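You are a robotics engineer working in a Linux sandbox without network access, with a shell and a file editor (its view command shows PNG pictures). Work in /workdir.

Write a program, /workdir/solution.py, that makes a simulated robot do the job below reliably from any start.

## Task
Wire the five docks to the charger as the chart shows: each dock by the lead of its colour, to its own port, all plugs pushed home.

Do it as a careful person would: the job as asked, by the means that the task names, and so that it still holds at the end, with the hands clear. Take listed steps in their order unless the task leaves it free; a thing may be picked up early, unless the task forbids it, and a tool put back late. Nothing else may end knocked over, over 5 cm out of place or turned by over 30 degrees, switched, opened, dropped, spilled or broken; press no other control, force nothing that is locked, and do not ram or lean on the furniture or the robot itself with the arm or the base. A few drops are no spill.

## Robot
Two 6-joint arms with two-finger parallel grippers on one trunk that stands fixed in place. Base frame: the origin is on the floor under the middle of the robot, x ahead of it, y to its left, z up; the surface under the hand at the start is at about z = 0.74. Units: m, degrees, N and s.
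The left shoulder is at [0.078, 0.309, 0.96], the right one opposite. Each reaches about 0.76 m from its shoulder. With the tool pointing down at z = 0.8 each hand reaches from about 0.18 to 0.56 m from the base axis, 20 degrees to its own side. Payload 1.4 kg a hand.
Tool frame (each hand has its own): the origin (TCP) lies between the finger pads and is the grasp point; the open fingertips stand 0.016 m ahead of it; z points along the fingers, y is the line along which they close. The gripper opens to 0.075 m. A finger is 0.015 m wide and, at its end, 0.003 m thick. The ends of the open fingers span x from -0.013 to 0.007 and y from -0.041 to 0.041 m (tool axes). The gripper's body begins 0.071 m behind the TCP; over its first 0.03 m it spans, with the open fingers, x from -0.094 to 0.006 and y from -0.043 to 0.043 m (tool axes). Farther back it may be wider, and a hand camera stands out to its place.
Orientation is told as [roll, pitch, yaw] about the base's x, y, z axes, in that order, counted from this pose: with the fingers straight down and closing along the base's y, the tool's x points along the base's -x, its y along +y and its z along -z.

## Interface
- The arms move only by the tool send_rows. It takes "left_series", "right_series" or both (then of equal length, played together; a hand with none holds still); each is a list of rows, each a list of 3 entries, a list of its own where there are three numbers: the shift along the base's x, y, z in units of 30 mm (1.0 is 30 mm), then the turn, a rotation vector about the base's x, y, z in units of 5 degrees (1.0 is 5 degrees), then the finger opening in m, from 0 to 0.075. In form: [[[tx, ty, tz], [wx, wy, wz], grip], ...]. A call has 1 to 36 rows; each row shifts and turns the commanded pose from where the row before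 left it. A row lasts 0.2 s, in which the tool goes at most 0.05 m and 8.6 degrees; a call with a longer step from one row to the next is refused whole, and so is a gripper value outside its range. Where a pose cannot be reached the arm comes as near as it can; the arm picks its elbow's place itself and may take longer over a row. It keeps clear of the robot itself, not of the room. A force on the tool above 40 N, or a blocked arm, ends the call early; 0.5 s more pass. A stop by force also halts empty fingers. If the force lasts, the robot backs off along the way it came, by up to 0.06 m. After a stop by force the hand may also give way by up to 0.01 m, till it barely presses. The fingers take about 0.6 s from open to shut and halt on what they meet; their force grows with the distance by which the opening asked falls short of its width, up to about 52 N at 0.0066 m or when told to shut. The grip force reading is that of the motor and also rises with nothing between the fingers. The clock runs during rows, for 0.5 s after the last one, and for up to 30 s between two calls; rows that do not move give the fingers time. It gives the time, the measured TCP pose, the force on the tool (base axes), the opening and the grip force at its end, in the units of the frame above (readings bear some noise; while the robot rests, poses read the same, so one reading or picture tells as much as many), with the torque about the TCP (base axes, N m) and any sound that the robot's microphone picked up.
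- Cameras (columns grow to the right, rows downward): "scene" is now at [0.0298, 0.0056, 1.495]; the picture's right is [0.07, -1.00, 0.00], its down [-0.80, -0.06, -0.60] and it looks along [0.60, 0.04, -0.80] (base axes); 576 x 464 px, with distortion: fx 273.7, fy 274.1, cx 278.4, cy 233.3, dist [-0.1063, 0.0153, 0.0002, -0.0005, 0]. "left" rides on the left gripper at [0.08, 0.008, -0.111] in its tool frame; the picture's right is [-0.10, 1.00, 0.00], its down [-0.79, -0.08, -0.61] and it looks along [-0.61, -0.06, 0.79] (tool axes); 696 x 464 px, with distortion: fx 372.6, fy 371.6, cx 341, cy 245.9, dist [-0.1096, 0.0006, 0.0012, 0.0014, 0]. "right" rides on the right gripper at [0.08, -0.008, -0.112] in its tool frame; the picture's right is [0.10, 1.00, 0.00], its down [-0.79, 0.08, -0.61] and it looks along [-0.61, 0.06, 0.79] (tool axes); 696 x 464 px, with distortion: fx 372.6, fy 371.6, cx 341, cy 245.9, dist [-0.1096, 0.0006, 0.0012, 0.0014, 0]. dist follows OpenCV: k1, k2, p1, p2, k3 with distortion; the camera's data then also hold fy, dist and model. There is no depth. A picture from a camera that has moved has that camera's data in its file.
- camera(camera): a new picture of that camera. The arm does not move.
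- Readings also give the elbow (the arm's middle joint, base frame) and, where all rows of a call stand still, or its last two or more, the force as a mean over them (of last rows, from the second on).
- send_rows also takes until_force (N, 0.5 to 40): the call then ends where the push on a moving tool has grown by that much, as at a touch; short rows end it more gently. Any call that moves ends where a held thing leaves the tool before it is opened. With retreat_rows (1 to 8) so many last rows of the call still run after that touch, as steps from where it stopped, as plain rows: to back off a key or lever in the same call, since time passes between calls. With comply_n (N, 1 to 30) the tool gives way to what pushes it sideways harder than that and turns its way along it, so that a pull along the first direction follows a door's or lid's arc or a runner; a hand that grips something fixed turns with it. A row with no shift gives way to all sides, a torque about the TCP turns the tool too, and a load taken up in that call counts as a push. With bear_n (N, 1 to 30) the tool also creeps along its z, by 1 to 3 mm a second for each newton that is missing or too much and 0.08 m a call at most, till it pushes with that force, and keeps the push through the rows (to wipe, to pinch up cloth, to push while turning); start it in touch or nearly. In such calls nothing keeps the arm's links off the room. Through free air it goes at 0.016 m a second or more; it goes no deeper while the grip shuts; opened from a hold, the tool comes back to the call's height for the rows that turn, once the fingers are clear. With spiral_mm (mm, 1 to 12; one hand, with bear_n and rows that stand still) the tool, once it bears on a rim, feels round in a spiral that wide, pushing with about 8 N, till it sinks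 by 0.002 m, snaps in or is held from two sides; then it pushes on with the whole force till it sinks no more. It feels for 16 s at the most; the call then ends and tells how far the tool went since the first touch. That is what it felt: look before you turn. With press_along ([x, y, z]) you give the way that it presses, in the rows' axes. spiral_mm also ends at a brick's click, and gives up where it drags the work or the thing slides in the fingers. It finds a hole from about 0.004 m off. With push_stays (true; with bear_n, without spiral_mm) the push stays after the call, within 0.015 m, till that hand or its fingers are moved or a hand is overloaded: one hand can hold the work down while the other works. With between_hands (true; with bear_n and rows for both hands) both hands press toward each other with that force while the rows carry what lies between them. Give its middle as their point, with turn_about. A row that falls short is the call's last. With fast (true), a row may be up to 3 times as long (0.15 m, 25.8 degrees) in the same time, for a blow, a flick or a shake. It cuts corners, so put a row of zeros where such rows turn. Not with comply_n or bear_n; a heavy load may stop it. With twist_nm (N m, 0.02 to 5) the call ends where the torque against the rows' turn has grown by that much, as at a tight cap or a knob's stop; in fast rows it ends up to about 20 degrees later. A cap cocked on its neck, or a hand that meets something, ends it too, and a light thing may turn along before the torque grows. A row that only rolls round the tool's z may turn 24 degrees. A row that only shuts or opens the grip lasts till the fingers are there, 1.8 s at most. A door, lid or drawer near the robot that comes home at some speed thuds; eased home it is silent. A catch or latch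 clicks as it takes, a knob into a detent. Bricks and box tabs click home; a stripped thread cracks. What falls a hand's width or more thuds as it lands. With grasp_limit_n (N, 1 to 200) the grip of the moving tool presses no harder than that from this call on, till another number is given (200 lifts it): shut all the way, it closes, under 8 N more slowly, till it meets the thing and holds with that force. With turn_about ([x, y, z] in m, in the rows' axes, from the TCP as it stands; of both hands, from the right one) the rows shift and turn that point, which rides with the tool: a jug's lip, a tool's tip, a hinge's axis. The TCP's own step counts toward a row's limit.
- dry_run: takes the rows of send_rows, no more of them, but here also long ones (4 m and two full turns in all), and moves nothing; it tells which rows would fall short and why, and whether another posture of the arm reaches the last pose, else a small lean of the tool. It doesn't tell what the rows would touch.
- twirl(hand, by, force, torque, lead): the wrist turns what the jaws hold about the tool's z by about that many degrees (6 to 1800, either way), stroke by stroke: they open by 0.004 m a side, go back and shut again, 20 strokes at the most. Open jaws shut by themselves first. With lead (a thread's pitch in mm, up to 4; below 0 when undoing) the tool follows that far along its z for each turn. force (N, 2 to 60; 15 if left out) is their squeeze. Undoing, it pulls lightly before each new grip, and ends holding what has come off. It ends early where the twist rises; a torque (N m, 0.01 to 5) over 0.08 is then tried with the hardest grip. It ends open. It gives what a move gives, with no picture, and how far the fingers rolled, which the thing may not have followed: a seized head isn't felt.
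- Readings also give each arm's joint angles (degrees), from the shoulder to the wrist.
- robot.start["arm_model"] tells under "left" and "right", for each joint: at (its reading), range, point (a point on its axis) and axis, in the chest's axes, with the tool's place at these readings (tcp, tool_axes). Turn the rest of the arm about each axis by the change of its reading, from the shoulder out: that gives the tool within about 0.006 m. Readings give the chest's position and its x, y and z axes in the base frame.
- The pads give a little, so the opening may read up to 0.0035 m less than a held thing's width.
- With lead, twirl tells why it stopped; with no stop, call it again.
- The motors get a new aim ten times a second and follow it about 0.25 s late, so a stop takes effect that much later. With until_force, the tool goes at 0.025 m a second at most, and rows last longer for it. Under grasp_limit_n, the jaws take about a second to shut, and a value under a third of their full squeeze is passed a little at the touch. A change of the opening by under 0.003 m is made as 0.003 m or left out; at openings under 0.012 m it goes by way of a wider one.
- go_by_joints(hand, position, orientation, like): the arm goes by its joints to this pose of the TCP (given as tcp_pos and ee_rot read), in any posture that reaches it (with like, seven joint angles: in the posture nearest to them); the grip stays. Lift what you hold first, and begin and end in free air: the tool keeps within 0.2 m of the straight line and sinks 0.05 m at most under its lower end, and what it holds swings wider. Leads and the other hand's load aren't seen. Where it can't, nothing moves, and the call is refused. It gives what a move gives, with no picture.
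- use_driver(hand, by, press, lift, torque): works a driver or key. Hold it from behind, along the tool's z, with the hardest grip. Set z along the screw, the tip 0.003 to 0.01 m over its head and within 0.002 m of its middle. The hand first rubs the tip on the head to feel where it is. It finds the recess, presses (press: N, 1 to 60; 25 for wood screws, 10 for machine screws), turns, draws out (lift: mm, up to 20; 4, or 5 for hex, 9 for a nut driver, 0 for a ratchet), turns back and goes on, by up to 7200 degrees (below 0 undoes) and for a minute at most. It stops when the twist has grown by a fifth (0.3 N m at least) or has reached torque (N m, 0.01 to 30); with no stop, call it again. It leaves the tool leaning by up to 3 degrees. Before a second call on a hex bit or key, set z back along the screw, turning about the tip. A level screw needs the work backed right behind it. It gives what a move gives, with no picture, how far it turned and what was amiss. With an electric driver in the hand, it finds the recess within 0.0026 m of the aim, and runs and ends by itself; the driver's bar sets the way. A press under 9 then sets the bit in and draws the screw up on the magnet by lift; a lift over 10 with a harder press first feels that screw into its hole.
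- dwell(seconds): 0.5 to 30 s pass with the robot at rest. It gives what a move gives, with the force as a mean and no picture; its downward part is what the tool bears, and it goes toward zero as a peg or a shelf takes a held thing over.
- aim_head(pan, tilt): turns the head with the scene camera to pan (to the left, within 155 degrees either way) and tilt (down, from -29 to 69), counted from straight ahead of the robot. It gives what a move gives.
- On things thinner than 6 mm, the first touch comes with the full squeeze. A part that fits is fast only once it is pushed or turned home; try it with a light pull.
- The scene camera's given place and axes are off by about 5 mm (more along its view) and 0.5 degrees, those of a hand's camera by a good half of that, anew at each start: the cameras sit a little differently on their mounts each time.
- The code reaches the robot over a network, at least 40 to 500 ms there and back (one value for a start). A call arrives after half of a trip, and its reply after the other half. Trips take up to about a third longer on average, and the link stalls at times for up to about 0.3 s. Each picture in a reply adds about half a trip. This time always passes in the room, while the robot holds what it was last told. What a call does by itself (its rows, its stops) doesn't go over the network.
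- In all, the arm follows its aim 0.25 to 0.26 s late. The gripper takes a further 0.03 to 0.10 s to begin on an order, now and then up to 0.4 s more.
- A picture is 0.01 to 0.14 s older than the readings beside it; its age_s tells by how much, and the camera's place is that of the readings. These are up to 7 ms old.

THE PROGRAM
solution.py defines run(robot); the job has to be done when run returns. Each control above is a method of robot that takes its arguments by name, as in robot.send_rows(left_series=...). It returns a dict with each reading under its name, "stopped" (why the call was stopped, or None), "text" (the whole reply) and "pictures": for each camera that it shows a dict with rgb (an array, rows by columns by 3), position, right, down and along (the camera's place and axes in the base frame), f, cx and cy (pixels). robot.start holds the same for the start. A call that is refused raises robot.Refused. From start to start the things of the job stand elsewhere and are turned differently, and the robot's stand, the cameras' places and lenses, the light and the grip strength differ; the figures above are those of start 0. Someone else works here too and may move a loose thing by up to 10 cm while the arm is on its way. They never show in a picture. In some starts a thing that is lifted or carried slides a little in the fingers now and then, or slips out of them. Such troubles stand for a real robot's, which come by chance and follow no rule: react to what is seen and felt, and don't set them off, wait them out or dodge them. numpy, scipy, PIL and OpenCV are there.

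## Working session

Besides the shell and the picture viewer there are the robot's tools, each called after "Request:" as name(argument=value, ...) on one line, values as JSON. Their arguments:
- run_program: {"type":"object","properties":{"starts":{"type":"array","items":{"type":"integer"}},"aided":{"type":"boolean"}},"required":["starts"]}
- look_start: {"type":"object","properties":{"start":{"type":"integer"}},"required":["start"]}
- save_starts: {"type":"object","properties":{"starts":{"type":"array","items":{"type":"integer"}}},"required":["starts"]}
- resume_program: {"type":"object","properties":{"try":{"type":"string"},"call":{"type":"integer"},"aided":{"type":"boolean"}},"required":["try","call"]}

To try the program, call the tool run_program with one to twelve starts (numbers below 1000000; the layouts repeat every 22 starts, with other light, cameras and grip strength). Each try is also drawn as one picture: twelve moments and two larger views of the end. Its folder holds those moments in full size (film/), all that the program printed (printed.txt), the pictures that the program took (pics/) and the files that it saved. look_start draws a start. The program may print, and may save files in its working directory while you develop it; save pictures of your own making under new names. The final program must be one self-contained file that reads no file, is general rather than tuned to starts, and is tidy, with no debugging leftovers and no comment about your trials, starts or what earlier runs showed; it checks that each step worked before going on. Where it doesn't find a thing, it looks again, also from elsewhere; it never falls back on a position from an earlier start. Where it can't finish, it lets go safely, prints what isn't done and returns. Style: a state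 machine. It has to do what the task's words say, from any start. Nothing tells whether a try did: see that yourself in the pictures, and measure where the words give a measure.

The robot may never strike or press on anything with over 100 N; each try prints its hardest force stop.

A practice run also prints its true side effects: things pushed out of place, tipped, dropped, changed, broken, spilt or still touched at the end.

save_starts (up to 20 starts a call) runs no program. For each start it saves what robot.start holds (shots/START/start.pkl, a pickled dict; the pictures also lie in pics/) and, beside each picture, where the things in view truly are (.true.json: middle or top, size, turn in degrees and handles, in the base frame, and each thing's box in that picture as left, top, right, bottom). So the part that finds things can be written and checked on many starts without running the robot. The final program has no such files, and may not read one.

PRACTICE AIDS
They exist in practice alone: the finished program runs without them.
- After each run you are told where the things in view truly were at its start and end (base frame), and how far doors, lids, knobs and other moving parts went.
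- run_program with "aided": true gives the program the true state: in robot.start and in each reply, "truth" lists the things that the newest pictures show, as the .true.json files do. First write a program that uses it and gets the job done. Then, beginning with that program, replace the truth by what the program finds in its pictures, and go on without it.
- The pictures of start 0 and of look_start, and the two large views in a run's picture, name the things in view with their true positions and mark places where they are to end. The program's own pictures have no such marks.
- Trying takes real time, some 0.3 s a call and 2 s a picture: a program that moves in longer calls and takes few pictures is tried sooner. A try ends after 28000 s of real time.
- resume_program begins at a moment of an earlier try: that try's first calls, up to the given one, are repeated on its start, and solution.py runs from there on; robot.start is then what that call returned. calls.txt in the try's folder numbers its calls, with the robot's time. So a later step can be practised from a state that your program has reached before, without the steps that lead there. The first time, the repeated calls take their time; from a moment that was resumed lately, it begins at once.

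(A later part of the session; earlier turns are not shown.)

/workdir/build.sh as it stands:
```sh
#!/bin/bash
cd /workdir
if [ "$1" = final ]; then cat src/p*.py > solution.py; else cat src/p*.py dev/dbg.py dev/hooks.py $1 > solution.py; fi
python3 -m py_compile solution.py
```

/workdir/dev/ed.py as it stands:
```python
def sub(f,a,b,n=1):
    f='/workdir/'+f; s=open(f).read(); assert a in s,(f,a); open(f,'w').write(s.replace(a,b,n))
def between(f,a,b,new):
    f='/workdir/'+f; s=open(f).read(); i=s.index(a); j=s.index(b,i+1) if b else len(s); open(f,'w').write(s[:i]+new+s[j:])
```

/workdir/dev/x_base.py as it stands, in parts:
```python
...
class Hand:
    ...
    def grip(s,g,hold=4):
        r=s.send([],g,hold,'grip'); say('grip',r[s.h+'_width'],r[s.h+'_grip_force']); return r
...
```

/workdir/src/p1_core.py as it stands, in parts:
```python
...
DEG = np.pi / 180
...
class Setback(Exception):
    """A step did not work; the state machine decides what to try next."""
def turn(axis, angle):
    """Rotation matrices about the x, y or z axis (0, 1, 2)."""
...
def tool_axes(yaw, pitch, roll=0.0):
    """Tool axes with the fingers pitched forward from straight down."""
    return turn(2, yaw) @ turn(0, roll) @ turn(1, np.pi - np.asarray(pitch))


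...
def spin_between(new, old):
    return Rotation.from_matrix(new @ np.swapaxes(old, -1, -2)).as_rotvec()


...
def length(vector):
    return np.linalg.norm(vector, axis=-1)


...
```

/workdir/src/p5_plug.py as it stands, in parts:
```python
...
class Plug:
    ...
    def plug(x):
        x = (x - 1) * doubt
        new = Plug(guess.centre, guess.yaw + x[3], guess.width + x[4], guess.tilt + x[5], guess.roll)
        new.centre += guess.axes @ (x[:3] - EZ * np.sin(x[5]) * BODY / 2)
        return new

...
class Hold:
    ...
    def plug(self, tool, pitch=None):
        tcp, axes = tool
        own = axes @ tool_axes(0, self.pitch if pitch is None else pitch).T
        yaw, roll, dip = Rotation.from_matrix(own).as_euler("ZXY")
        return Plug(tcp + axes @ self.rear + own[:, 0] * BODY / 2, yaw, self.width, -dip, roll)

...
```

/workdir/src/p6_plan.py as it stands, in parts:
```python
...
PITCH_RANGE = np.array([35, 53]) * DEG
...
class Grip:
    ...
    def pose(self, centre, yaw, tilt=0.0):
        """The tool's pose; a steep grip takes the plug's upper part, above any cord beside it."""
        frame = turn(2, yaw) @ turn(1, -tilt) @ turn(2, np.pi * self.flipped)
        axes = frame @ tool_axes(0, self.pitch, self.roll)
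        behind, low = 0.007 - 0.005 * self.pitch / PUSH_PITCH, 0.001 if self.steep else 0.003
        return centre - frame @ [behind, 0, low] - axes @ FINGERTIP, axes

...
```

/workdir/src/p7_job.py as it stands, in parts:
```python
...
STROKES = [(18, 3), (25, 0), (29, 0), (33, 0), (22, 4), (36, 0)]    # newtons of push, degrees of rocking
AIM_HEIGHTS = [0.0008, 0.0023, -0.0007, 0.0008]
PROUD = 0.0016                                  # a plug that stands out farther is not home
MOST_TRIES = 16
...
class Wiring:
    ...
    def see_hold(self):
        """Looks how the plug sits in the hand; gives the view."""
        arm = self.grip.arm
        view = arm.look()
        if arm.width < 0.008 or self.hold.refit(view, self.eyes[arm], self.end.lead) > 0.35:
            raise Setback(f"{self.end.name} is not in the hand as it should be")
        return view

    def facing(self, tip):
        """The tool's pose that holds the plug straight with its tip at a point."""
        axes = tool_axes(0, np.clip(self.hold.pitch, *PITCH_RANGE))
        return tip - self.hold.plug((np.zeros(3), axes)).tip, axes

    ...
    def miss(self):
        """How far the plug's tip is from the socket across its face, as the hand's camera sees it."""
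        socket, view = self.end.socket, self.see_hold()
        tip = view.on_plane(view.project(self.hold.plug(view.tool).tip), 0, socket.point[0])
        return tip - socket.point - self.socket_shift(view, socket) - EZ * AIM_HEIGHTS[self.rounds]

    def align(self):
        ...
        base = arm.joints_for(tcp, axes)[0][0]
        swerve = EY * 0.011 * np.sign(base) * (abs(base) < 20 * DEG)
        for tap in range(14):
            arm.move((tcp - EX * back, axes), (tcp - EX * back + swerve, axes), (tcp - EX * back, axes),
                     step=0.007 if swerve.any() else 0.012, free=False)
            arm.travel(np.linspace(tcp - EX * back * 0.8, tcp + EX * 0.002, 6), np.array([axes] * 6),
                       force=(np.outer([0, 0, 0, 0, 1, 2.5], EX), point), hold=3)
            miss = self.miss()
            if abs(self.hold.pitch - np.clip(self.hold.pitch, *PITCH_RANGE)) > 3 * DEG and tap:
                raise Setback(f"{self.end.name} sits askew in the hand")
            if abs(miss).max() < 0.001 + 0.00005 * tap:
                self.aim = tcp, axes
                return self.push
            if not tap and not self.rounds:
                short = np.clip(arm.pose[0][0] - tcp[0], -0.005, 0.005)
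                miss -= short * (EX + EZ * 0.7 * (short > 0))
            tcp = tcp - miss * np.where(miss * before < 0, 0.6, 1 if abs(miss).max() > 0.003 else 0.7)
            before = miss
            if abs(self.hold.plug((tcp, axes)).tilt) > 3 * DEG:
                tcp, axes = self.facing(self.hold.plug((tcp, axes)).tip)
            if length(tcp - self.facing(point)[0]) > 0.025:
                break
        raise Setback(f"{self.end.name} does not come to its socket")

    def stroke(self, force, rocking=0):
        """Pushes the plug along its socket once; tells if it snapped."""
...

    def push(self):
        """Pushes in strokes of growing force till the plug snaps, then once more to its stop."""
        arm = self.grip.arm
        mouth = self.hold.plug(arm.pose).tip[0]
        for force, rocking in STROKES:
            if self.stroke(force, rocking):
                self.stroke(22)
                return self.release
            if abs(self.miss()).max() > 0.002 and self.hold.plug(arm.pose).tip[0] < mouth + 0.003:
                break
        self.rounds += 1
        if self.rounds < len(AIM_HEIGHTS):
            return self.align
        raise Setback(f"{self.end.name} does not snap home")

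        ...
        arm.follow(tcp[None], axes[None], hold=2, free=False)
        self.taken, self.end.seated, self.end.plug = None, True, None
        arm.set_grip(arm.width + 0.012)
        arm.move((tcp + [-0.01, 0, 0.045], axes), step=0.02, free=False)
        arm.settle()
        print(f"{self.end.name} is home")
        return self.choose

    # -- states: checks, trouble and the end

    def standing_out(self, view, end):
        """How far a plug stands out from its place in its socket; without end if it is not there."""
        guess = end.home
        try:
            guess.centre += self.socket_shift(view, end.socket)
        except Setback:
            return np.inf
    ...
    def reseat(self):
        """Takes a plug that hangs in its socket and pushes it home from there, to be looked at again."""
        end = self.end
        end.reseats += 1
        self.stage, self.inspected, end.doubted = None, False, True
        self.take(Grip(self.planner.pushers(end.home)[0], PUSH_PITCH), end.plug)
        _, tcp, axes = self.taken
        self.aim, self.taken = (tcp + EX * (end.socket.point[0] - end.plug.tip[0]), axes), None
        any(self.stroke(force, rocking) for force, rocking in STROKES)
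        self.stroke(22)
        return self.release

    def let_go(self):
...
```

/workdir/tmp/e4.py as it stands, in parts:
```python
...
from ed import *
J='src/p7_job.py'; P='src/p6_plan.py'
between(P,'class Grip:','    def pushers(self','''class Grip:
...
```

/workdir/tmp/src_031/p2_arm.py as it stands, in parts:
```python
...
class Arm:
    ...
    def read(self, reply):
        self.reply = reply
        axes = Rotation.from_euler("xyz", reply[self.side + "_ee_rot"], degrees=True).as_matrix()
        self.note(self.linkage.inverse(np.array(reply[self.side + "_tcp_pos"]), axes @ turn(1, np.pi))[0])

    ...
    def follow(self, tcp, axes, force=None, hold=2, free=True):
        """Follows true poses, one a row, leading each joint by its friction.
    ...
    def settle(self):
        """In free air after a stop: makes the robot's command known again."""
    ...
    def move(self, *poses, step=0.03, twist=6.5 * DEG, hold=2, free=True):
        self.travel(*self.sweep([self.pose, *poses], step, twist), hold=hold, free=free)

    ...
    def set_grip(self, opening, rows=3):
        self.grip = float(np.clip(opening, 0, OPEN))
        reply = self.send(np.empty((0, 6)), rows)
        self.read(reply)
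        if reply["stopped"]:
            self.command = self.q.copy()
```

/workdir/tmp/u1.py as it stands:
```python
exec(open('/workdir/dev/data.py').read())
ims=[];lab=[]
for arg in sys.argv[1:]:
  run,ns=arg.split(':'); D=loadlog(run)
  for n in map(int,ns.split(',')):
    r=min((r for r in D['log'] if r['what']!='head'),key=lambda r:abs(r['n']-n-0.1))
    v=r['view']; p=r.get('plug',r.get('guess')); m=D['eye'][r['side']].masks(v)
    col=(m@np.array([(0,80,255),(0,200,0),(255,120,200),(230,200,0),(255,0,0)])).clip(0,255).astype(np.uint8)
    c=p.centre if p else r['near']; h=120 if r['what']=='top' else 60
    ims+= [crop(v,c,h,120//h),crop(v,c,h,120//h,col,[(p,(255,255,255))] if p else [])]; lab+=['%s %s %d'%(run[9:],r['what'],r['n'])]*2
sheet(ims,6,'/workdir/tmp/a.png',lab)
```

```bash
cd /workdir && cat tmp/u5.py | head -40; python3 tmp/u1.py 035_start5:530,532,671 035_start2:536,601 035_start4:390
```

```text
exec(open('/workdir/dev/data.py').read())
# strips of the front edge for each first 'hold' view of a grasp
ims=[];lab=[];R=[]
for run in sys.argv[1:]:
  D=loadlog(run); seq=0; first=True; low=None
  for r in D['log']:
    if r['what']!='hold':
        seq+=1; first=True
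        continue
    if not r['truth']: continue
    v=r['view']; eye=D['eye'][r['side']]; p=r['plug']; t=r['truth']; tcp,axes=v.tool
    if first: fp=r['guess']; fpitch=np.arccos(np.clip(-(axes.T@fp.axes[:,2])[2],-1,1))
    h=Hold(p,v.tool); h.rear=(p.rear-tcp)@axes; h.first_pitch=fpitch
    p=h.plug(v.tool,fpitch)
    rises=np.arange(0.013,-0.009,-0.0002); across=np.linspace(0.8,-0.8,40)*p.width
    edge = EX * (BODY / 2 - 0.001) + EZ * (THICK / 2 + rises[:, None, None]) + EY * across[:, None]
    im=v.sample(v.rgb,p.centre+edge@p.axes.T,cv2.INTER_CUBIC); tt=(t['tilt']-90); tr=BODY*np.sin(tt*DEG-p.tilt)
    R.append(dict(run=run,seq=seq,n=r['n'],im=im,true=tr,white=eye.white,colour=eye.colours[r['lead']],est=BODY*np.sin(r['plug'].tilt-p.tilt),kind=r['kind'],lead=r['lead'],first=first))
    if first:
        im=bgr(cv2.resize(im,None,fx=2,fy=1.5)); y=int((0.013-tr)/0.0002*1.5); cv2.line(im,(0,y),(10,y),(255,255,255),1)
        y=int((0.013-R[-1]['est'])/0.0002*1.5); cv2.line(im,(70,y),(80,y),(0,0,255),1);ims.append(im); lab.append(r['n'])
    first=False
pickle.dump(R,open('/workdir/tmp/strips.pkl','wb'))
sheet(ims,14,'/workdir/tmp/a.png',lab)
for r in R:
    e=(r['est']-r['true'])/BODY/DEG
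    if abs(e)>2.5: print(r['run'],r['n'],round(e,1))
print(len(R))
```

View /workdir/tmp/a.png

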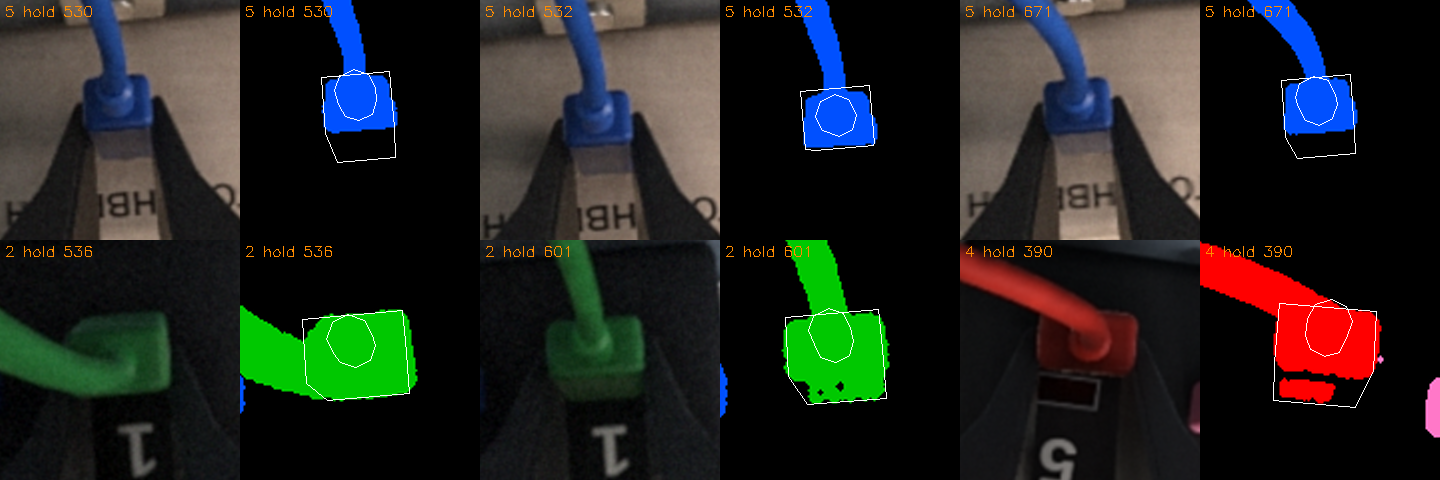

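```bash
cd /workdir && cp -r src tmp/src_035 && cat > tmp/e.py <<'E'
exec(open('/workdir/dev/ed.py').read())
f='src/p7_job.py'
sub(f,'''PROUD = 0.0016                                  # a plug''','''NOSE_UP = {"flat": 2 * DEG, "small": 0.0}       # a flat plug jams when its nose droops
PROUD = 0.002                                   # a plug''')
sub(f,'''        axes = tool_axes(0, np.clip(self.hold.pitch, *PITCH_RANGE))
''','''        axes = tool_axes(0, np.clip(self.hold.pitch + NOSE_UP[self.end.kind], *PITCH_RANGE))
''')
between(f,'''            if abs(self.hold.pitch - np.clip(self.hold.pitch, *PITCH_RANGE)) > 3 * DEG and tap:''','''            if not tap and not self.rounds:''','''            if abs(self.hold.pitch - np.clip(self.hold.pitch, *PITCH_RANGE)) > 3 * DEG and tap:
                raise Setback(f"{self.end.name} sits askew in the hand")
            askew = length(spin_between(self.facing(point)[1], axes))
            if abs(miss).max() < 0.001 + 0.00005 * tap and askew < (2 + 0.2 * tap) * DEG:
                self.aim = tcp, axes
                return self.push
''')
sub(f,'''            if abs(self.hold.plug((tcp, axes)).tilt) > 3 * DEG:
''','''            if askew > 1.5 * DEG:
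''')
between(f,'''    def push(self):''','''    # -- states: checks''','''    def straighten(self):
        """Swings the aim about the socket's mouth, so that the plug in it comes level."""
        (tcp, axes), point = self.aim, self.end.socket.point
        tilt = self.hold.plug(self.see_hold().tool).tilt
        droop = NOSE_UP[self.end.kind] - tilt
        swing = turn(1, -np.clip(droop, -1.5 * DEG, 2.5 * DEG))
        if abs(droop) < 9 * DEG and PITCH_RANGE[0] < np.arccos(-(swing @ axes)[2, 2]) < PITCH_RANGE[1]:
            self.aim = point + swing @ (tcp - point), swing @ axes

    def push(self):
        """Pushes in strokes of growing force till the plug snaps, then once more to its stop.

        Once its tip is in, the socket bears the plug: it is then never pulled out again.
        """
        arm = self.grip.arm
        mouth = arm.pose[0][0]
        for force, rocking in STROKES:
            if self.stroke(force, rocking):
                self.stroke(22)
                return self.release
            if not self.taken or arm.pose[0][0] > mouth + 0.0023:
                self.taken = None
                self.straighten()
            elif abs(self.miss()).max() > 0.002:
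                break
        if not self.taken:
            self.end.doubted = True
            return self.release
        self.rounds += 1
        if self.rounds < len(AIM_HEIGHTS):
            return self.align
        raise Setback(f"{self.end.name} does not go into its socket")

    def release(self):
        arm = self.grip.arm
        tcp, axes = arm.pose
        arm.follow(tcp[None], axes[None], hold=2, free=False)
        self.taken, self.end.seated, self.end.plug = None, True, None
        arm.set_grip(arm.width + 0.012)
        arm.move((tcp + [-0.01, 0, 0.045], axes), step=0.02, free=False)
        arm.settle()
        print(f"{self.end.name} is " + ("in, to be looked at" if self.end.doubted else "home"))
        return self.choose

''')
sub(f,'''        any(self.stroke(force, rocking) for force, rocking in STROKES)
        self.stroke(22)
        return self.release
''','''        return self.push
''')
E
python3 tmp/e.py && ./build.sh && grep -n "def reseat" -A12 src/p7_job.py
```

```text
643:    def reseat(self):
644-        """Takes a plug that hangs in its socket and pushes it home from there, to be looked at again."""
645-        end = self.end
646-        end.reseats += 1
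647-        self.stage, self.inspected, end.doubted = None, False, True
648-        self.take(Grip(self.planner.pushers(end.home)[0], PUSH_PITCH), end.plug)
649-        _, tcp, axes = self.taken
650-        self.aim, self.taken = (tcp + EX * (end.socket.point[0] - end.plug.tip[0]), axes), None
651-        return self.push
652-
653-    def let_go(self):
654-        """Sets down what a hand holds, opens the fingers and lifts the hands off the table."""
655-        if self.taken and self.taken[0].width > 0.001:
```

Request:
run_program(starts=[9,10,11,12,13,14,16,17,18,19,20,21], aided=true)

```text
start 9: the program ran to its end; ended at 2211 s after 817 calls; force stops 0; side effects: charge green lead a on the floor; charge green lead b on the floor; picture: runs/036_start9/film.png
truly, at the start (base frame, m): blue lead middle [0.33, 0.121, 0.742]; blue flat plug middle [0.291, 0.364, 0.745], turned 8.0 degrees; blue small plug middle [0.369, -0.121, 0.745], turned -171.0 degrees; green lead middle [0.251, 0.069, 0.743]; green flat plug middle [0.246, 0.314, 0.745], turned -1.0 degrees; green small plug middle [0.218, -0.166, 0.745], turned 157.0 degrees; pink lead middle [0.383, -0.025, 0.742]; pink flat plug middle [0.379, 0.221, 0.745], turned 1.0 degrees; pink small plug middle [0.386, -0.271, 0.745], turned -179.0 degrees; yellow lead middle [0.243, -0.028, 0.742]; yellow flat plug middle [0.222, 0.215, 0.745], turned 4.0 degrees; yellow small plug middle [0.261, -0.272, 0.745], turned -180.0 degrees; red lead middle [0.319, -0.027, 0.743]; red flat plug middle [0.329, 0.219, 0.746], turned -4.0 degrees; red small plug middle [0.319, -0.272, 0.745], turned -179.0 degrees; cordless face brush middle [0.513, -0.2, 0.865], turned -90.0 degrees
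truly, at the end (base frame, m): blue lead middle [0.325, 0.244, 0.756]; blue flat plug middle [0.451, 0.081, 0.774], turned -90.0 degrees; blue small plug middle [0.371, 0.43, 0.774], turned -90.0 degrees; green lead middle [0.192, 0.439, 0.004]; pink lead middle [0.33, -0.085, 0.753]; pink flat plug middle [0.451, 0.009, 0.774], turned -91.0 degrees; pink small plug middle [0.451, -0.2, 0.774], turned -90.0 degrees; yellow lead middle [0.34, -0.141, 0.757]; yellow flat plug middle [0.451, 0.045, 0.774], turned -90.0 degrees; yellow small plug middle [0.371, -0.339, 0.774], turned -91.0 degrees; red lead middle [0.351, -0.223, 0.761]; red flat plug middle [0.451, -0.027, 0.774], turned -89.0 degrees; red small plug middle [0.37, -0.429, 0.774], turned -92.0 degrees; cordless nail buffer middle [0.433, -0.43, 0.861], turned -90.0 degrees; cordless foot file middle [0.433, -0.34, 0.86], turned -90.0 degrees; cordless toothbrush middle [0.433, 0.43, 0.883], turned -90.0 degrees
chart: the blue lead joins dock 1 and port 2, from the left
chart: the green lead joins dock 2 and port 1, from the left
chart: the pink lead joins dock 3 and port 4, from the left
chart: the yellow lead joins dock 4 and port 3, from the left
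chart: the red lead joins dock 5 and port 5, from the left
the red lead's dock plug is home
the yellow lead's dock plug is home
the pink lead's dock plug is home
the red lead's charger plug is home
the yellow lead's charger plug is home
the pink lead's charger plug is home
the blue lead's dock plug is home
the blue lead's charger plug is home
tug: no piece of the cord of the green lead's dock plug can be taken
tug: no piece of the cord of the green lead's dock plug can be taken
tug: no piece of the cord of the green lead's dock plug can be taken
tug: no piece of the cord of the green lead's dock plug can be taken
tug: no piece of the cord of the green lead's dock plug can be taken
tug: no piece of the cord of the green lead's dock plug can be taken
tug: no piece of the cord of the green lead's dock plug can be taken
tug: no piece of the cord of the green lead's dock plug can be taken
tug: no piece of the cord of the green lead's dock plug can be taken
tug: no piece of the cord of the green lead's dock plug can be taken
tug: no piece of the cord of the green lead's dock plug can be taken
tug: no piece of the cord of the green lead's dock plug can be taken
tug: no piece of the cord of the green lead's dock plug can be taken
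tug: no piece of the cord of the green lead's dock plug can be taken
tug: no piece of the cord of the green lead's dock plug can be taken
tug: no piece of the cord of the green lead's dock plug can be taken
tug: no piece of the cord of the green lead's charger plug can be taken
tug: no piece of the cord of the green lead's charger plug can be taken

start 10: the program ran to its end; ended at 994 s after 422 calls; force stops 2, the hardest at 40 N; side effects: none; picture: runs/036_start10/film.png
truly, at the start (base frame, m): blue lead middle [0.436, 0.018, 0.742]; blue flat plug middle [0.421, 0.263, 0.745], turned 4.0 degrees; blue small plug middle [0.451, -0.228, 0.745], turned -176.0 degrees; green lead middle [0.328, -0.167, 0.742]; green flat plug middle [0.322, 0.079, 0.745], turned 1.0 degrees; green small plug middle [0.335, -0.411, 0.745], turned -179.0 degrees; pink lead middle [0.529, -0.111, 0.742]; pink flat plug middle [0.574, 0.131, 0.745], turned -11.0 degrees; pink small plug middle [0.484, -0.353, 0.745], turned 169.0 degrees; yellow lead middle [0.389, -0.047, 0.743]; yellow flat plug middle [0.389, 0.198, 0.745], turned -2.0 degrees; yellow small plug middle [0.383, -0.291, 0.745], turned -179.0 degrees; red lead middle [0.399, -0.219, 0.743]; red flat plug middle [0.409, 0.016, 0.745], turned -5.0 degrees; red small plug middle [0.43, -0.457, 0.745], turned -176.0 degrees; cordless face brush middle [0.613, -0.3, 0.865], turned -90.0 degrees
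truly, at the end (base frame, m): blue lead middle [0.425, 0.148, 0.756]; blue flat plug middle [0.551, -0.019, 0.774], turned 90.0 degrees; blue small plug middle [0.471, 0.33, 0.774], turned -89.0 degrees; green lead middle [0.396, 0.109, 0.757]; green flat plug middle [0.551, 0.017, 0.774], turned -90.0 degrees; green small plug middle [0.47, 0.24, 0.774], turned -90.0 degrees; pink lead middle [0.43, -0.185, 0.754]; pink flat plug middle [0.551, -0.091, 0.774], turned -90.0 degrees; pink small plug middle [0.551, -0.3, 0.774], turned -90.0 degrees; yellow lead middle [0.441, -0.241, 0.756]; yellow flat plug middle [0.551, -0.055, 0.774], turned -90.0 degrees; yellow small plug middle [0.471, -0.44, 0.774], turned -91.0 degrees; red lead middle [0.451, -0.323, 0.761]; red flat plug middle [0.551, -0.127, 0.774], turned -89.0 degrees; red small plug middle [0.47, -0.529, 0.774], turned -92.0 degrees; cordless foot file middle [0.533, -0.44, 0.86], turned -90.0 degrees
chart: the blue lead joins dock 1 and port 2, from the left
chart: the green lead joins dock 2 and port 1, from the left
chart: the pink lead joins dock 3 and port 4, from the left
chart: the yellow lead joins dock 4 and port 3, from the left
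chart: the red lead joins dock 5 and port 5, from the left
the red lead's dock plug is home
the yellow lead's dock plug is home
the pink lead's dock plug is home
the red lead's charger plug is home
grasp: something is in the fingers' way at the yellow lead's charger plug
grasp: something is in the fingers' way at the yellow lead's charger plug
the yellow lead's charger plug is home
the pink lead's charger plug is home
the blue lead's dock plug is home
the blue lead's charger plug is home
the green lead's dock plug is home
the green lead's charger plug is home
all five docks are wired

start 11: the program ran to its end; ended at 1080 s after 446 calls; force stops 0; side effects: none; picture: runs/036_start11/film.png
truly, at the start (base frame, m): blue lead middle [0.428, 0.074, 0.742]; blue flat plug middle [0.415, 0.32, 0.745], turned 3.0 degrees; blue small plug middle [0.441, -0.172, 0.745], turned -177.0 degrees; green lead middle [0.346, -0.101, 0.742]; green flat plug middle [0.347, 0.145, 0.745], turned -1.0 degrees; green small plug middle [0.345, -0.345, 0.745], turned 180.0 degrees; pink lead middle [0.477, -0.041, 0.744]; pink flat plug middle [0.505, 0.199, 0.745], turned -7.0 degrees; pink small plug middle [0.471, -0.285, 0.746], turned 180.0 degrees; yellow lead middle [0.368, 0.008, 0.742]; yellow flat plug middle [0.355, 0.254, 0.745], turned 3.0 degrees; yellow small plug middle [0.381, -0.238, 0.745], turned -177.0 degrees; red lead middle [0.467, -0.172, 0.742]; red flat plug middle [0.525, 0.064, 0.745], turned -10.0 degrees; red small plug middle [0.407, -0.408, 0.745], turned 165.0 degrees; cordless toothbrush middle [0.533, 0.38, 0.883], turned -90.0 degrees
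truly, at the end (base frame, m): blue lead middle [0.433, 0.191, 0.756]; blue flat plug middle [0.551, 0.031, 0.774], turned -90.0 degrees; blue small plug middle [0.471, 0.38, 0.774], turned -89.0 degrees; green lead middle [0.396, 0.158, 0.757]; green flat plug middle [0.551, 0.067, 0.774], turned -90.0 degrees; green small plug middle [0.47, 0.29, 0.773], turned -90.0 degrees; pink lead middle [0.43, -0.138, 0.753]; pink flat plug middle [0.551, -0.041, 0.774], turned -90.0 degrees; pink small plug middle [0.551, -0.25, 0.774], turned -90.0 degrees; yellow lead middle [0.44, -0.191, 0.758]; yellow flat plug middle [0.551, -0.005, 0.774], turned -89.0 degrees; yellow small plug middle [0.471, -0.39, 0.774], turned -91.0 degrees; red lead middle [0.453, -0.274, 0.757]; red flat plug middle [0.551, -0.077, 0.773], turned -89.0 degrees; red small plug middle [0.47, -0.479, 0.774], turned -92.0 degrees; cordless nail buffer middle [0.533, -0.48, 0.861], turned -90.0 degrees
chart: the blue lead joins dock 1 and port 2, from the left
chart: the green lead joins dock 2 and port 1, from the left
chart: the pink lead joins dock 3 and port 4, from the left
chart: the yellow lead joins dock 4 and port 3, from the left
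chart: the red lead joins dock 5 and port 5, from the left
the red lead's dock plug is home
the yellow lead's dock plug is home
the pink lead's dock plug is home
the red lead's charger plug is home
the yellow lead's charger plug is home
the pink lead's charger plug is home
the blue lead's dock plug is home
grasp: the fingers closed to 0.01 m on the blue lead's charger plug
grasp: the fingers closed to 0.01 m on the blue lead's charger plug
grasp: the fingers closed to 0.0188 m on the blue lead's charger plug
the blue lead's charger plug is home
the green lead's dock plug is home
the green lead's charger plug is home
all five docks are wired

start 12: the program ran to its end; ended at 991 s after 438 calls; force stops 0; side effects: none; picture: runs/036_start12/film.png
truly, at the start (base frame, m): blue lead middle [0.388, 0.178, 0.742]; blue flat plug middle [0.376, 0.424, 0.745], turned 3.0 degrees; blue small plug middle [0.4, -0.068, 0.745], turned -177.0 degrees; green lead middle [0.29, 0.14, 0.742]; green flat plug middle [0.281, 0.386, 0.745], turned 2.0 degrees; green small plug middle [0.298, -0.105, 0.745], turned -178.0 degrees; pink lead middle [0.45, 0.103, 0.742]; pink flat plug middle [0.445, 0.349, 0.745], turned 1.0 degrees; pink small plug middle [0.454, -0.143, 0.745], turned -179.0 degrees; yellow lead middle [0.333, 0.181, 0.742]; yellow flat plug middle [0.33, 0.427, 0.745], turned 1.0 degrees; yellow small plug middle [0.338, -0.066, 0.745], turned -179.0 degrees; red lead middle [0.371, 0.011, 0.742]; red flat plug middle [0.358, 0.257, 0.745], turned 3.0 degrees; red small plug middle [0.382, -0.234, 0.745], turned -177.0 degrees; cordless flosser middle [0.483, 0.44, 0.881], turned -90.0 degrees
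truly, at the end (base frame, m): blue lead middle [0.374, 0.343, 0.754]; blue flat plug middle [0.501, 0.181, 0.774], turned -90.0 degrees; blue small plug middle [0.421, 0.53, 0.774], turned -90.0 degrees; green lead middle [0.346, 0.307, 0.759]; green flat plug middle [0.501, 0.217, 0.774], turned -90.0 degrees; green small plug middle [0.42, 0.44, 0.774], turned -90.0 degrees; pink lead middle [0.381, 0.011, 0.752]; pink flat plug middle [0.501, 0.109, 0.774], turned -90.0 degrees; pink small plug middle [0.501, -0.1, 0.774], turned -90.0 degrees; yellow lead middle [0.391, -0.039, 0.758]; yellow flat plug middle [0.501, 0.145, 0.774], turned -90.0 degrees; yellow small plug middle [0.421, -0.239, 0.774], turned -91.0 degrees; red lead middle [0.404, -0.126, 0.759]; red flat plug middle [0.501, 0.073, 0.773], turned -89.0 degrees; red small plug middle [0.42, -0.329, 0.774], turned -92.0 degrees; cordless toothbrush middle [0.483, 0.53, 0.883], turned -90.0 degrees
chart: the blue lead joins dock 1 and port 2, from the left
chart: the green lead joins dock 2 and port 1, from the left
chart: the pink lead joins dock 3 and port 4, from the left
chart: the yellow lead joins dock 4 and port 3, from the left
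chart: the red lead joins dock 5 and port 5, from the left
the red lead's dock plug is home
the pink lead's dock plug is home
the red lead's charger plug is home
the yellow lead's dock plug is home
the pink lead's charger plug is home
the yellow lead's charger plug is home
the blue lead's dock plug is home
the blue lead's charger plug is home
the green lead's dock plug is home
the green lead's charger plug is home
all five docks are wired

start 13: the program ran to its end; ended at 998 s after 451 calls; force stops 0; side effects: none; picture: runs/036_start13/film.png
truly, at the start (base frame, m): blue lead middle [0.357, 0.033, 0.742]; blue flat plug middle [0.377, 0.277, 0.745], turned -4.0 degrees; blue small plug middle [0.349, -0.212, 0.745], turned 177.0 degrees; green lead middle [0.289, -0.055, 0.742]; green flat plug middle [0.28, 0.19, 0.745], turned 2.0 degrees; green small plug middle [0.298, -0.3, 0.745], turned -178.0 degrees; pink lead middle [0.485, -0.056, 0.742]; pink flat plug middle [0.482, 0.19, 0.745], turned 1.0 degrees; pink small plug middle [0.487, -0.302, 0.745], turned -179.0 degrees; yellow lead middle [0.331, -0.075, 0.743]; yellow flat plug middle [0.332, 0.17, 0.745], turned 0.0 degrees; yellow small plug middle [0.343, -0.319, 0.745], turned -172.0 degrees; red lead middle [0.334, -0.119, 0.744]; red flat plug middle [0.368, 0.123, 0.745], turned -4.0 degrees; red small plug middle [0.306, -0.362, 0.745], turned 176.0 degrees; cordless face brush middle [0.563, -0.25, 0.865], turned -90.0 degrees
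truly, at the end (base frame, m): blue lead middle [0.374, 0.191, 0.758]; blue flat plug middle [0.501, 0.031, 0.774], turned -90.0 degrees; blue small plug middle [0.421, 0.38, 0.774], turned -89.0 degrees; green lead middle [0.346, 0.157, 0.758]; green flat plug middle [0.501, 0.067, 0.774], turned -89.0 degrees; green small plug middle [0.42, 0.29, 0.774], turned -90.0 degrees; pink lead middle [0.382, -0.128, 0.753]; pink flat plug middle [0.501, -0.041, 0.774], turned -90.0 degrees; pink small plug middle [0.501, -0.25, 0.774], turned -90.0 degrees; yellow lead middle [0.399, -0.192, 0.756]; yellow flat plug middle [0.501, -0.005, 0.774], turned -90.0 degrees; yellow small plug middle [0.42, -0.39, 0.774], turned -91.0 degrees; red lead middle [0.399, -0.273, 0.76]; red flat plug middle [0.501, -0.077, 0.774], turned -89.0 degrees; red small plug middle [0.42, -0.48, 0.774], turned -92.0 degrees; cordless nail buffer middle [0.483, -0.48, 0.861], turned -90.0 degrees
chart: the blue lead joins dock 1 and port 2, from the left
chart: the green lead joins dock 2 and port 1, from the left
chart: the pink lead joins dock 3 and port 4, from the left
chart: the yellow lead joins dock 4 and port 3, from the left
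chart: the red lead joins dock 5 and port 5, from the left
the red lead's dock plug is home
the yellow lead's dock plug is home
the pink lead's dock plug is home
the red lead's charger plug is home
the yellow lead's charger plug is home
the pink lead's charger plug is home
the blue lead's dock plug is home
align: the blue lead's charger plug sits askew in the hand
the blue lead's charger plug is not home
grasp: the fingers closed to 0.0101 m on the blue lead's charger plug
grasp: the fingers closed to 0.0102 m on the blue lead's charger plug
grasp: the fingers closed to 0.0102 m on the blue lead's charger plug
the blue lead's charger plug is home
the green lead's dock plug is home
the green lead's charger plug is home
all five docks are wired

start 14: the program ran to its end; ended at 1406 s after 606 calls; force stops 0; side effects: none; picture: runs/036_start14/film.png
truly, at the start (base frame, m): blue lead middle [0.442, -0.039, 0.743]; blue flat plug middle [0.439, 0.2, 0.745], turned 1.0 degrees; blue small plug middle [0.374, -0.25, 0.75], turned 132.0 degrees; green lead middle [0.337, -0.176, 0.742]; green flat plug middle [0.345, 0.069, 0.745], turned -2.0 degrees; green small plug middle [0.329, -0.421, 0.745], turned 178.0 degrees; pink lead middle [0.5, -0.11, 0.742]; pink flat plug middle [0.492, 0.136, 0.745], turned 2.0 degrees; pink small plug middle [0.508, -0.356, 0.745], turned -178.0 degrees; yellow lead middle [0.367, -0.05, 0.742]; yellow flat plug middle [0.369, 0.196, 0.745], turned 0.0 degrees; yellow small plug middle [0.364, -0.297, 0.745], turned 179.0 degrees; red lead middle [0.426, -0.163, 0.742]; red flat plug middle [0.403, 0.077, 0.745], turned 2.0 degrees; red small plug middle [0.441, -0.403, 0.745], turned 179.0 degrees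; cordless foot file middle [0.533, -0.44, 0.86], turned -90.0 degrees
truly, at the end (base frame, m): blue lead middle [0.432, 0.141, 0.755]; blue flat plug middle [0.551, -0.019, 0.774], turned -90.0 degrees; blue small plug middle [0.471, 0.33, 0.774], turned -89.0 degrees; green lead middle [0.396, 0.109, 0.757]; green flat plug middle [0.551, 0.017, 0.773], turned -90.0 degrees; green small plug middle [0.47, 0.24, 0.773], turned -89.0 degrees; pink lead middle [0.43, -0.187, 0.752]; pink flat plug middle [0.551, -0.091, 0.774], turned -90.0 degrees; pink small plug middle [0.551, -0.3, 0.774], turned -90.0 degrees; yellow lead middle [0.44, -0.241, 0.759]; yellow flat plug middle [0.551, -0.055, 0.773], turned -90.0 degrees; yellow small plug middle [0.47, -0.44, 0.774], turned -91.0 degrees; red lead middle [0.45, -0.324, 0.762]; red flat plug middle [0.551, -0.127, 0.774], turned -89.0 degrees; red small plug middle [0.47, -0.529, 0.774], turned -92.0 degrees; cordless foot file middle [0.533, -0.44, 0.86], turned -90.0 degrees
chart: the blue lead joins dock 1 and port 2, from the left
chart: the green lead joins dock 2 and port 1, from the left
chart: the pink lead joins dock 3 and port 4, from the left
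chart: the yellow lead joins dock 4 and port 3, from the left
chart: the red lead joins dock 5 and port 5, from the left
the red lead's dock plug is home
the pink lead's dock plug is home
grasp: the left arm stopped: stopped in row 23 (left hand): the arm was blocked (forearm on something outside); the commanded pose is now the measured one
the yellow lead's dock plug is home
the red lead's charger plug is home
the pink lead's charger plug is home
the yellow lead's charger plug is home
grasp: something is in the fingers' way at the blue lead's dock plug
grasp: something is in the fingers' way at the blue lead's dock plug
tug: something is in the fingers' way at the blue lead's dock plug
grasp: something is in the fingers' way at the blue lead's dock plug
grasp: something is in the fingers' way at the blue lead's dock plug
tug: something is in the fingers' way at the blue lead's dock plug
grasp: something is in the fingers' way at the blue lead's dock plug
grasp: something is in the fingers' way at the blue lead's dock plug
tug: something is in the fingers' way at the blue lead's dock plug
grasp: something is in the fingers' way at the blue lead's dock plug
grasp: something is in the fingers' way at the blue lead's dock plug
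tug: the fingers closed to 0.0 m on the cord of the blue lead's dock plug
grasp: something is in the fingers' way at the blue lead's dock plug
grasp: something is in the fingers' way at the blue lead's dock plug
the blue lead's dock plug is home
grasp: the fingers closed to 0.0102 m on the blue lead's charger plug
grasp: the fingers closed to 0.0102 m on the blue lead's charger plug
grasp: the fingers closed to 0.0101 m on the blue lead's charger plug
the blue lead's charger plug is home
the green lead's dock plug is home
the green lead's charger plug is home
all five docks are wired

start 16: the program ran to its end; ended at 3539 s after 1605 calls; force stops 0; side effects: none; picture: runs/036_start16/film.png
truly, at the start (base frame, m): blue lead middle [0.451, 0.16, 0.743]; blue flat plug middle [0.427, 0.402, 0.745], turned -1.0 degrees; blue small plug middle [0.441, -0.077, 0.746], turned 165.0 degrees; green lead middle [0.373, 0.013, 0.742]; green flat plug middle [0.34, 0.256, 0.745], turned 8.0 degrees; green small plug middle [0.405, -0.23, 0.745], turned -172.0 degrees; pink lead middle [0.504, 0.087, 0.742]; pink flat plug middle [0.496, 0.333, 0.745], turned 2.0 degrees; pink small plug middle [0.511, -0.159, 0.745], turned -178.0 degrees; yellow lead middle [0.418, 0.093, 0.742]; yellow flat plug middle [0.369, 0.333, 0.745], turned 11.0 degrees; yellow small plug middle [0.466, -0.147, 0.745], turned -171.0 degrees; red lead middle [0.42, 0.078, 0.745]; red flat plug middle [0.435, 0.321, 0.748], turned -8.0 degrees; red small plug middle [0.419, -0.165, 0.745], turned 178.0 degrees; cordless nail buffer middle [0.533, -0.33, 0.861], turned -90.0 degrees
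truly, at the end (base frame, m): blue lead middle [0.451, 0.16, 0.743]; blue flat plug middle [0.427, 0.402, 0.745], turned -1.0 degrees; blue small plug middle [0.441, -0.077, 0.746], turned 165.0 degrees; green lead middle [0.373, 0.013, 0.742]; green flat plug middle [0.34, 0.256, 0.745], turned 8.0 degrees; green small plug middle [0.405, -0.23, 0.745], turned -172.0 degrees; pink lead middle [0.504, 0.087, 0.742]; pink flat plug middle [0.496, 0.333, 0.745], turned 2.0 degrees; pink small plug middle [0.511, -0.159, 0.745], turned -178.0 degrees; yellow lead middle [0.418, 0.093, 0.742]; yellow flat plug middle [0.369, 0.333, 0.745], turned 11.0 degrees; yellow small plug middle [0.466, -0.147, 0.745], turned -171.0 degrees; red lead middle [0.42, 0.078, 0.745]; red flat plug middle [0.435, 0.321, 0.748], turned -8.0 degrees; red small plug middle [0.419, -0.165, 0.745], turned 178.0 degrees; cordless toothbrush middle [0.533, 0.53, 0.883], turned -90.0 degrees
measure_sockets: a socket was not found
measure_sockets: the left hand sees too few sockets
measure_sockets: a socket was not found
measure_sockets: a socket was not found
measure_sockets: a socket was not found
measure_sockets: a socket was not found
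measure_sockets: the left hand sees too few sockets
measure_sockets: a socket was not found
measure_sockets: a socket was not found
measure_sockets: a socket was not found
measure_sockets: the left hand sees too few sockets
measure_sockets: the left hand sees too few sockets
measure_sockets: a socket was not found
measure_sockets: a socket was not found
measure_sockets: a socket was not found
measure_sockets: a socket was not found
measure_sockets: the left hand sees too few sockets
measure_sockets: a socket was not found
measure_sockets: a socket was not found
measure_sockets: a socket was not found
measure_sockets: a socket was not found
measure_sockets: the left hand sees too few sockets
measure_sockets: a socket was not found
measure_sockets: a socket was not found
measure_sockets: a socket was not found
measure_sockets: a socket was not found
measure_sockets: the left hand sees too few sockets
measure_sockets: a socket was not found
measure_sockets: a socket was not found
measure_sockets: a socket was not found
measure_sockets: a socket was not found
measure_sockets: the left hand sees too few sockets
measure_sockets: a socket was not found
measure_sockets: a socket was not found
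measure_sockets: a socket was not found
measure_sockets: a socket was not found
measure_sockets: the left hand sees too few sockets
measure_sockets: a socket was not found
measure_sockets: a socket was not found
measure_sockets: a socket was not found
measure_sockets: a socket was not found
measure_sockets: the left hand sees too few sockets
measure_sockets: a socket was not found
measure_sockets: a socket was not found
measure_sockets: a socket was not found
measure_sockets: a socket was not found
measure_sockets: the left hand sees too few sockets
measure_sockets: a socket was not found
measure_sockets: a socket was not found
measure_sockets: a socket was not found
not done: all the wiring

start 17: the program ran to its end; ended at 1553 s after 702 calls; force stops 4, the hardest at 40 N; side effects: none; picture: runs/036_start17/film.png
truly, at the start (base frame, m): blue lead middle [0.39, -0.038, 0.745]; blue flat plug middle [0.496, 0.161, 0.745], turned -39.0 degrees; blue small plug middle [0.395, -0.272, 0.745], turned -170.0 degrees; green lead middle [0.298, -0.006, 0.742]; green flat plug middle [0.293, 0.24, 0.745], turned 1.0 degrees; green small plug middle [0.303, -0.251, 0.745], turned -179.0 degrees; pink lead middle [0.429, 0.06, 0.742]; pink flat plug middle [0.422, 0.305, 0.745], turned 2.0 degrees; pink small plug middle [0.44, -0.186, 0.745], turned -178.0 degrees; yellow lead middle [0.33, 0.118, 0.742]; yellow flat plug middle [0.327, 0.364, 0.745], turned 1.0 degrees; yellow small plug middle [0.333, -0.128, 0.745], turned -179.0 degrees; red lead middle [0.365, 0.089, 0.742]; red flat plug middle [0.362, 0.335, 0.745], turned 1.0 degrees; red small plug middle [0.368, -0.156, 0.745], turned -179.0 degrees; cordless face brush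 middle [0.563, -0.15, 0.865], turned -90.0 degrees
truly, at the end (base frame, m): blue lead middle [0.376, 0.301, 0.754]; blue flat plug middle [0.501, 0.131, 0.774], turned -91.0 degrees; blue small plug middle [0.421, 0.48, 0.773], turned -90.0 degrees; green lead middle [0.347, 0.256, 0.759]; green flat plug middle [0.501, 0.167, 0.774], turned -90.0 degrees; green small plug middle [0.42, 0.39, 0.774], turned -90.0 degrees; pink lead middle [0.381, -0.041, 0.757]; pink flat plug middle [0.501, 0.059, 0.775], turned -90.0 degrees; pink small plug middle [0.501, -0.15, 0.774], turned -90.0 degrees; yellow lead middle [0.393, -0.092, 0.752]; yellow flat plug middle [0.501, 0.095, 0.774], turned -89.0 degrees; yellow small plug middle [0.421, -0.29, 0.773], turned -91.0 degrees; red lead middle [0.4, -0.181, 0.766]; red flat plug middle [0.498, 0.021, 0.774], turned -83.0 degrees; red small plug middle [0.42, -0.379, 0.774], turned -92.0 degrees; cordless toothbrush middle [0.483, 0.48, 0.883], turned -90.0 degrees
chart: the blue lead joins dock 1 and port 2, from the left
chart: the green lead joins dock 2 and port 1, from the left
chart: the pink lead joins dock 3 and port 4, from the left
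chart: the yellow lead joins dock 4 and port 3, from the left
chart: the red lead joins dock 5 and port 5, from the left
the yellow lead's dock plug is home
the red lead's dock plug is home
the yellow lead's charger plug is home
the pink lead's dock plug is home
the red lead's charger plug is in, to be looked at
the red lead's charger plug is not home
the red lead's charger plug is in, to be looked at
the pink lead's charger plug is home
the blue lead's charger plug is home
grasp: something is in the fingers' way at the blue lead's dock plug
grasp: something is in the fingers' way at the blue lead's dock plug
the blue lead's dock plug is home
the green lead's dock plug is home
the green lead's charger plug is home
all five docks are wired

start 18: the program ran to its end; ended at 1278 s after 560 calls; force stops 0; side effects: none; picture: runs/036_start18/film.png
truly, at the start (base frame, m): blue lead middle [0.429, 0.108, 0.742]; blue flat plug middle [0.426, 0.354, 0.745], turned 1.0 degrees; blue small plug middle [0.431, -0.138, 0.745], turned -179.0 degrees; green lead middle [0.395, -0.075, 0.746]; green flat plug middle [0.333, 0.157, 0.745], turned 12.0 degrees; green small plug middle [0.433, -0.307, 0.745], turned 176.0 degrees; pink lead middle [0.523, 0.039, 0.742]; pink flat plug middle [0.506, 0.285, 0.745], turned 4.0 degrees; pink small plug middle [0.54, -0.206, 0.745], turned -171.0 degrees; yellow lead middle [0.374, 0.125, 0.744]; yellow flat plug middle [0.368, 0.371, 0.745], turned -1.0 degrees; yellow small plug middle [0.375, -0.121, 0.75], turned -180.0 degrees; red lead middle [0.379, 0.021, 0.743]; red flat plug middle [0.413, 0.257, 0.745], turned -16.0 degrees; red small plug middle [0.362, -0.218, 0.745], turned 173.0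 degrees; cordless nail buffer middle [0.533, -0.38, 0.861], turned -90.0 degrees
truly, at the end (base frame, m): blue lead middle [0.428, 0.302, 0.758]; blue flat plug middle [0.551, 0.131, 0.774], turned 90.0 degrees; blue small plug middle [0.471, 0.48, 0.774], turned -90.0 degrees; green lead middle [0.396, 0.257, 0.758]; green flat plug middle [0.551, 0.167, 0.774], turned -90.0 degrees; green small plug middle [0.47, 0.39, 0.774], turned -90.0 degrees; pink lead middle [0.43, -0.036, 0.754]; pink flat plug middle [0.551, 0.059, 0.774], turned -90.0 degrees; pink small plug middle [0.551, -0.15, 0.774], turned -90.0 degrees; yellow lead middle [0.44, -0.093, 0.756]; yellow flat plug middle [0.55, 0.094, 0.774], turned -88.0 degrees; yellow small plug middle [0.471, -0.29, 0.774], turned -90.0 degrees; red lead middle [0.449, -0.174, 0.766]; red flat plug middle [0.551, 0.023, 0.774], turned -89.0 degrees; red small plug middle [0.47, -0.38, 0.774], turned -92.0 degrees; cordless toothbrush middle [0.533, 0.48, 0.883], turned -90.0 degrees
chart: the blue lead joins dock 1 and port 2, from the left
chart: the green lead joins dock 2 and port 1, from the left
chart: the pink lead joins dock 3 and port 4, from the left
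chart: the yellow lead joins dock 4 and port 3, from the left
chart: the red lead joins dock 5 and port 5, from the left
the red lead's dock plug is home
the yellow lead's dock plug is home
the pink lead's dock plug is home
the red lead's charger plug is home
the yellow lead's charger plug is home
the pink lead's charger plug is home
grasp: something is in the fingers' way at the blue lead's dock plug
grasp: something is in the fingers' way at the blue lead's dock plug
the blue lead's dock plug is home
grasp: the fingers closed to 0.0102 m on the blue lead's charger plug
grasp: the fingers closed to 0.0102 m on the blue lead's charger plug
grasp: the fingers closed to 0.0102 m on the blue lead's charger plug
grasp: the fingers closed to 0.0102 m on the blue lead's charger plug
the blue lead's charger plug is home
the green lead's dock plug is home
the green lead's charger plug is home
all five docks are wired

start 19: the program ran to its end; ended at 6630 s after 3278 calls; force stops 0; side effects: none; picture: runs/036_start19/film.png
truly, at the start (base frame, m): blue lead middle [0.427, 0.0, 0.744]; blue flat plug middle [0.435, 0.243, 0.745], turned -10.0 degrees; blue small plug middle [0.445, -0.245, 0.745], turned -175.0 degrees; green lead middle [0.335, -0.087, 0.742]; green flat plug middle [0.335, 0.159, 0.745], turned 0.0 degrees; green small plug middle [0.335, -0.331, 0.745], turned -180.0 degrees; pink lead middle [0.53, -0.045, 0.742]; pink flat plug middle [0.54, 0.2, 0.745], turned -2.0 degrees; pink small plug middle [0.519, -0.291, 0.745], turned 178.0 degrees; yellow lead middle [0.404, 0.081, 0.742]; yellow flat plug middle [0.416, 0.326, 0.745], turned -3.0 degrees; yellow small plug middle [0.393, -0.165, 0.745], turned 177.0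 degrees; red lead middle [0.447, -0.068, 0.745]; red flat plug middle [0.415, 0.174, 0.748], turned 5.0 degrees; red small plug middle [0.467, -0.307, 0.745], turned 175.0 degrees; cordless flosser middle [0.533, 0.29, 0.881], turned -90.0 degrees
truly, at the end (base frame, m): blue lead middle [0.427, 0.0, 0.744]; blue flat plug middle [0.435, 0.243, 0.745], turned -10.0 degrees; blue small plug middle [0.445, -0.245, 0.745], turned -175.0 degrees; green lead middle [0.335, -0.087, 0.742]; green flat plug middle [0.335, 0.159, 0.745], turned 0.0 degrees; green small plug middle [0.335, -0.331, 0.745], turned -180.0 degrees; pink lead middle [0.53, -0.045, 0.742]; pink flat plug middle [0.54, 0.2, 0.745], turned -2.0 degrees; pink small plug middle [0.519, -0.291, 0.745], turned 178.0 degrees; yellow lead middle [0.404, 0.081, 0.742]; yellow flat plug middle [0.416, 0.326, 0.745], turned -3.0 degrees; yellow small plug middle [0.393, -0.165, 0.745], turned 177.0 degrees; red lead middle [0.447, -0.068, 0.745]; red flat plug middle [0.415, 0.174, 0.748], turned 5.0 degrees; red small plug middle [0.467, -0.307, 0.745], turned 175.0 degrees; cordless nail buffer middle [0.533, -0.48, 0.861], turned -90.0 degrees
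read_chart: the chart cannot be read
read_chart: the chart cannot be read
read_chart: the chart cannot be read
read_chart: the chart cannot be read
read_chart: the chart cannot be read
read_chart: the chart cannot be read
read_chart: the chart cannot be read
read_chart: the chart cannot be read
read_chart: the chart cannot be read
read_chart: the chart cannot be read
read_chart: the chart cannot be read
find_layout: only 4 docks in view
read_chart: the chart cannot be read
read_chart: the chart cannot be read
read_chart: the chart cannot be read
read_chart: the chart cannot be read
read_chart: the chart cannot be read
find_layout: only 4 docks in view
read_chart: the chart cannot be read
read_chart: the chart cannot be read
read_chart: the chart cannot be read
read_chart: the chart cannot be read
read_chart: the chart cannot be read
read_chart: the chart cannot be read
read_chart: the chart cannot be read
read_chart: the chart cannot be read
read_chart: the chart cannot be read
read_chart: the chart cannot be read
read_chart: the chart cannot be read
read_chart: the chart cannot be read
read_chart: the chart cannot be read
read_chart: the chart cannot be read
read_chart: the chart cannot be read
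read_chart: the chart cannot be read
read_chart: the chart cannot be read
read_chart: the chart cannot be read
read_chart: the chart cannot be read
read_chart: the chart cannot be read
read_chart: the chart cannot be read
read_chart: the chart cannot be read
read_chart: the chart cannot be read
read_chart: the chart cannot be read
read_chart: the chart cannot be read
read_chart: the chart cannot be read
read_chart: the chart cannot be read
read_chart: the chart cannot be read
find_layout: only 4 docks in view
read_chart: the chart cannot be read
read_chart: the chart cannot be read
read_chart: the chart cannot be read
not done: all the wiring

start 20: the program ran to its end; ended at 947 s after 411 calls; force stops 0; side effects: none; picture: runs/036_start20/film.png
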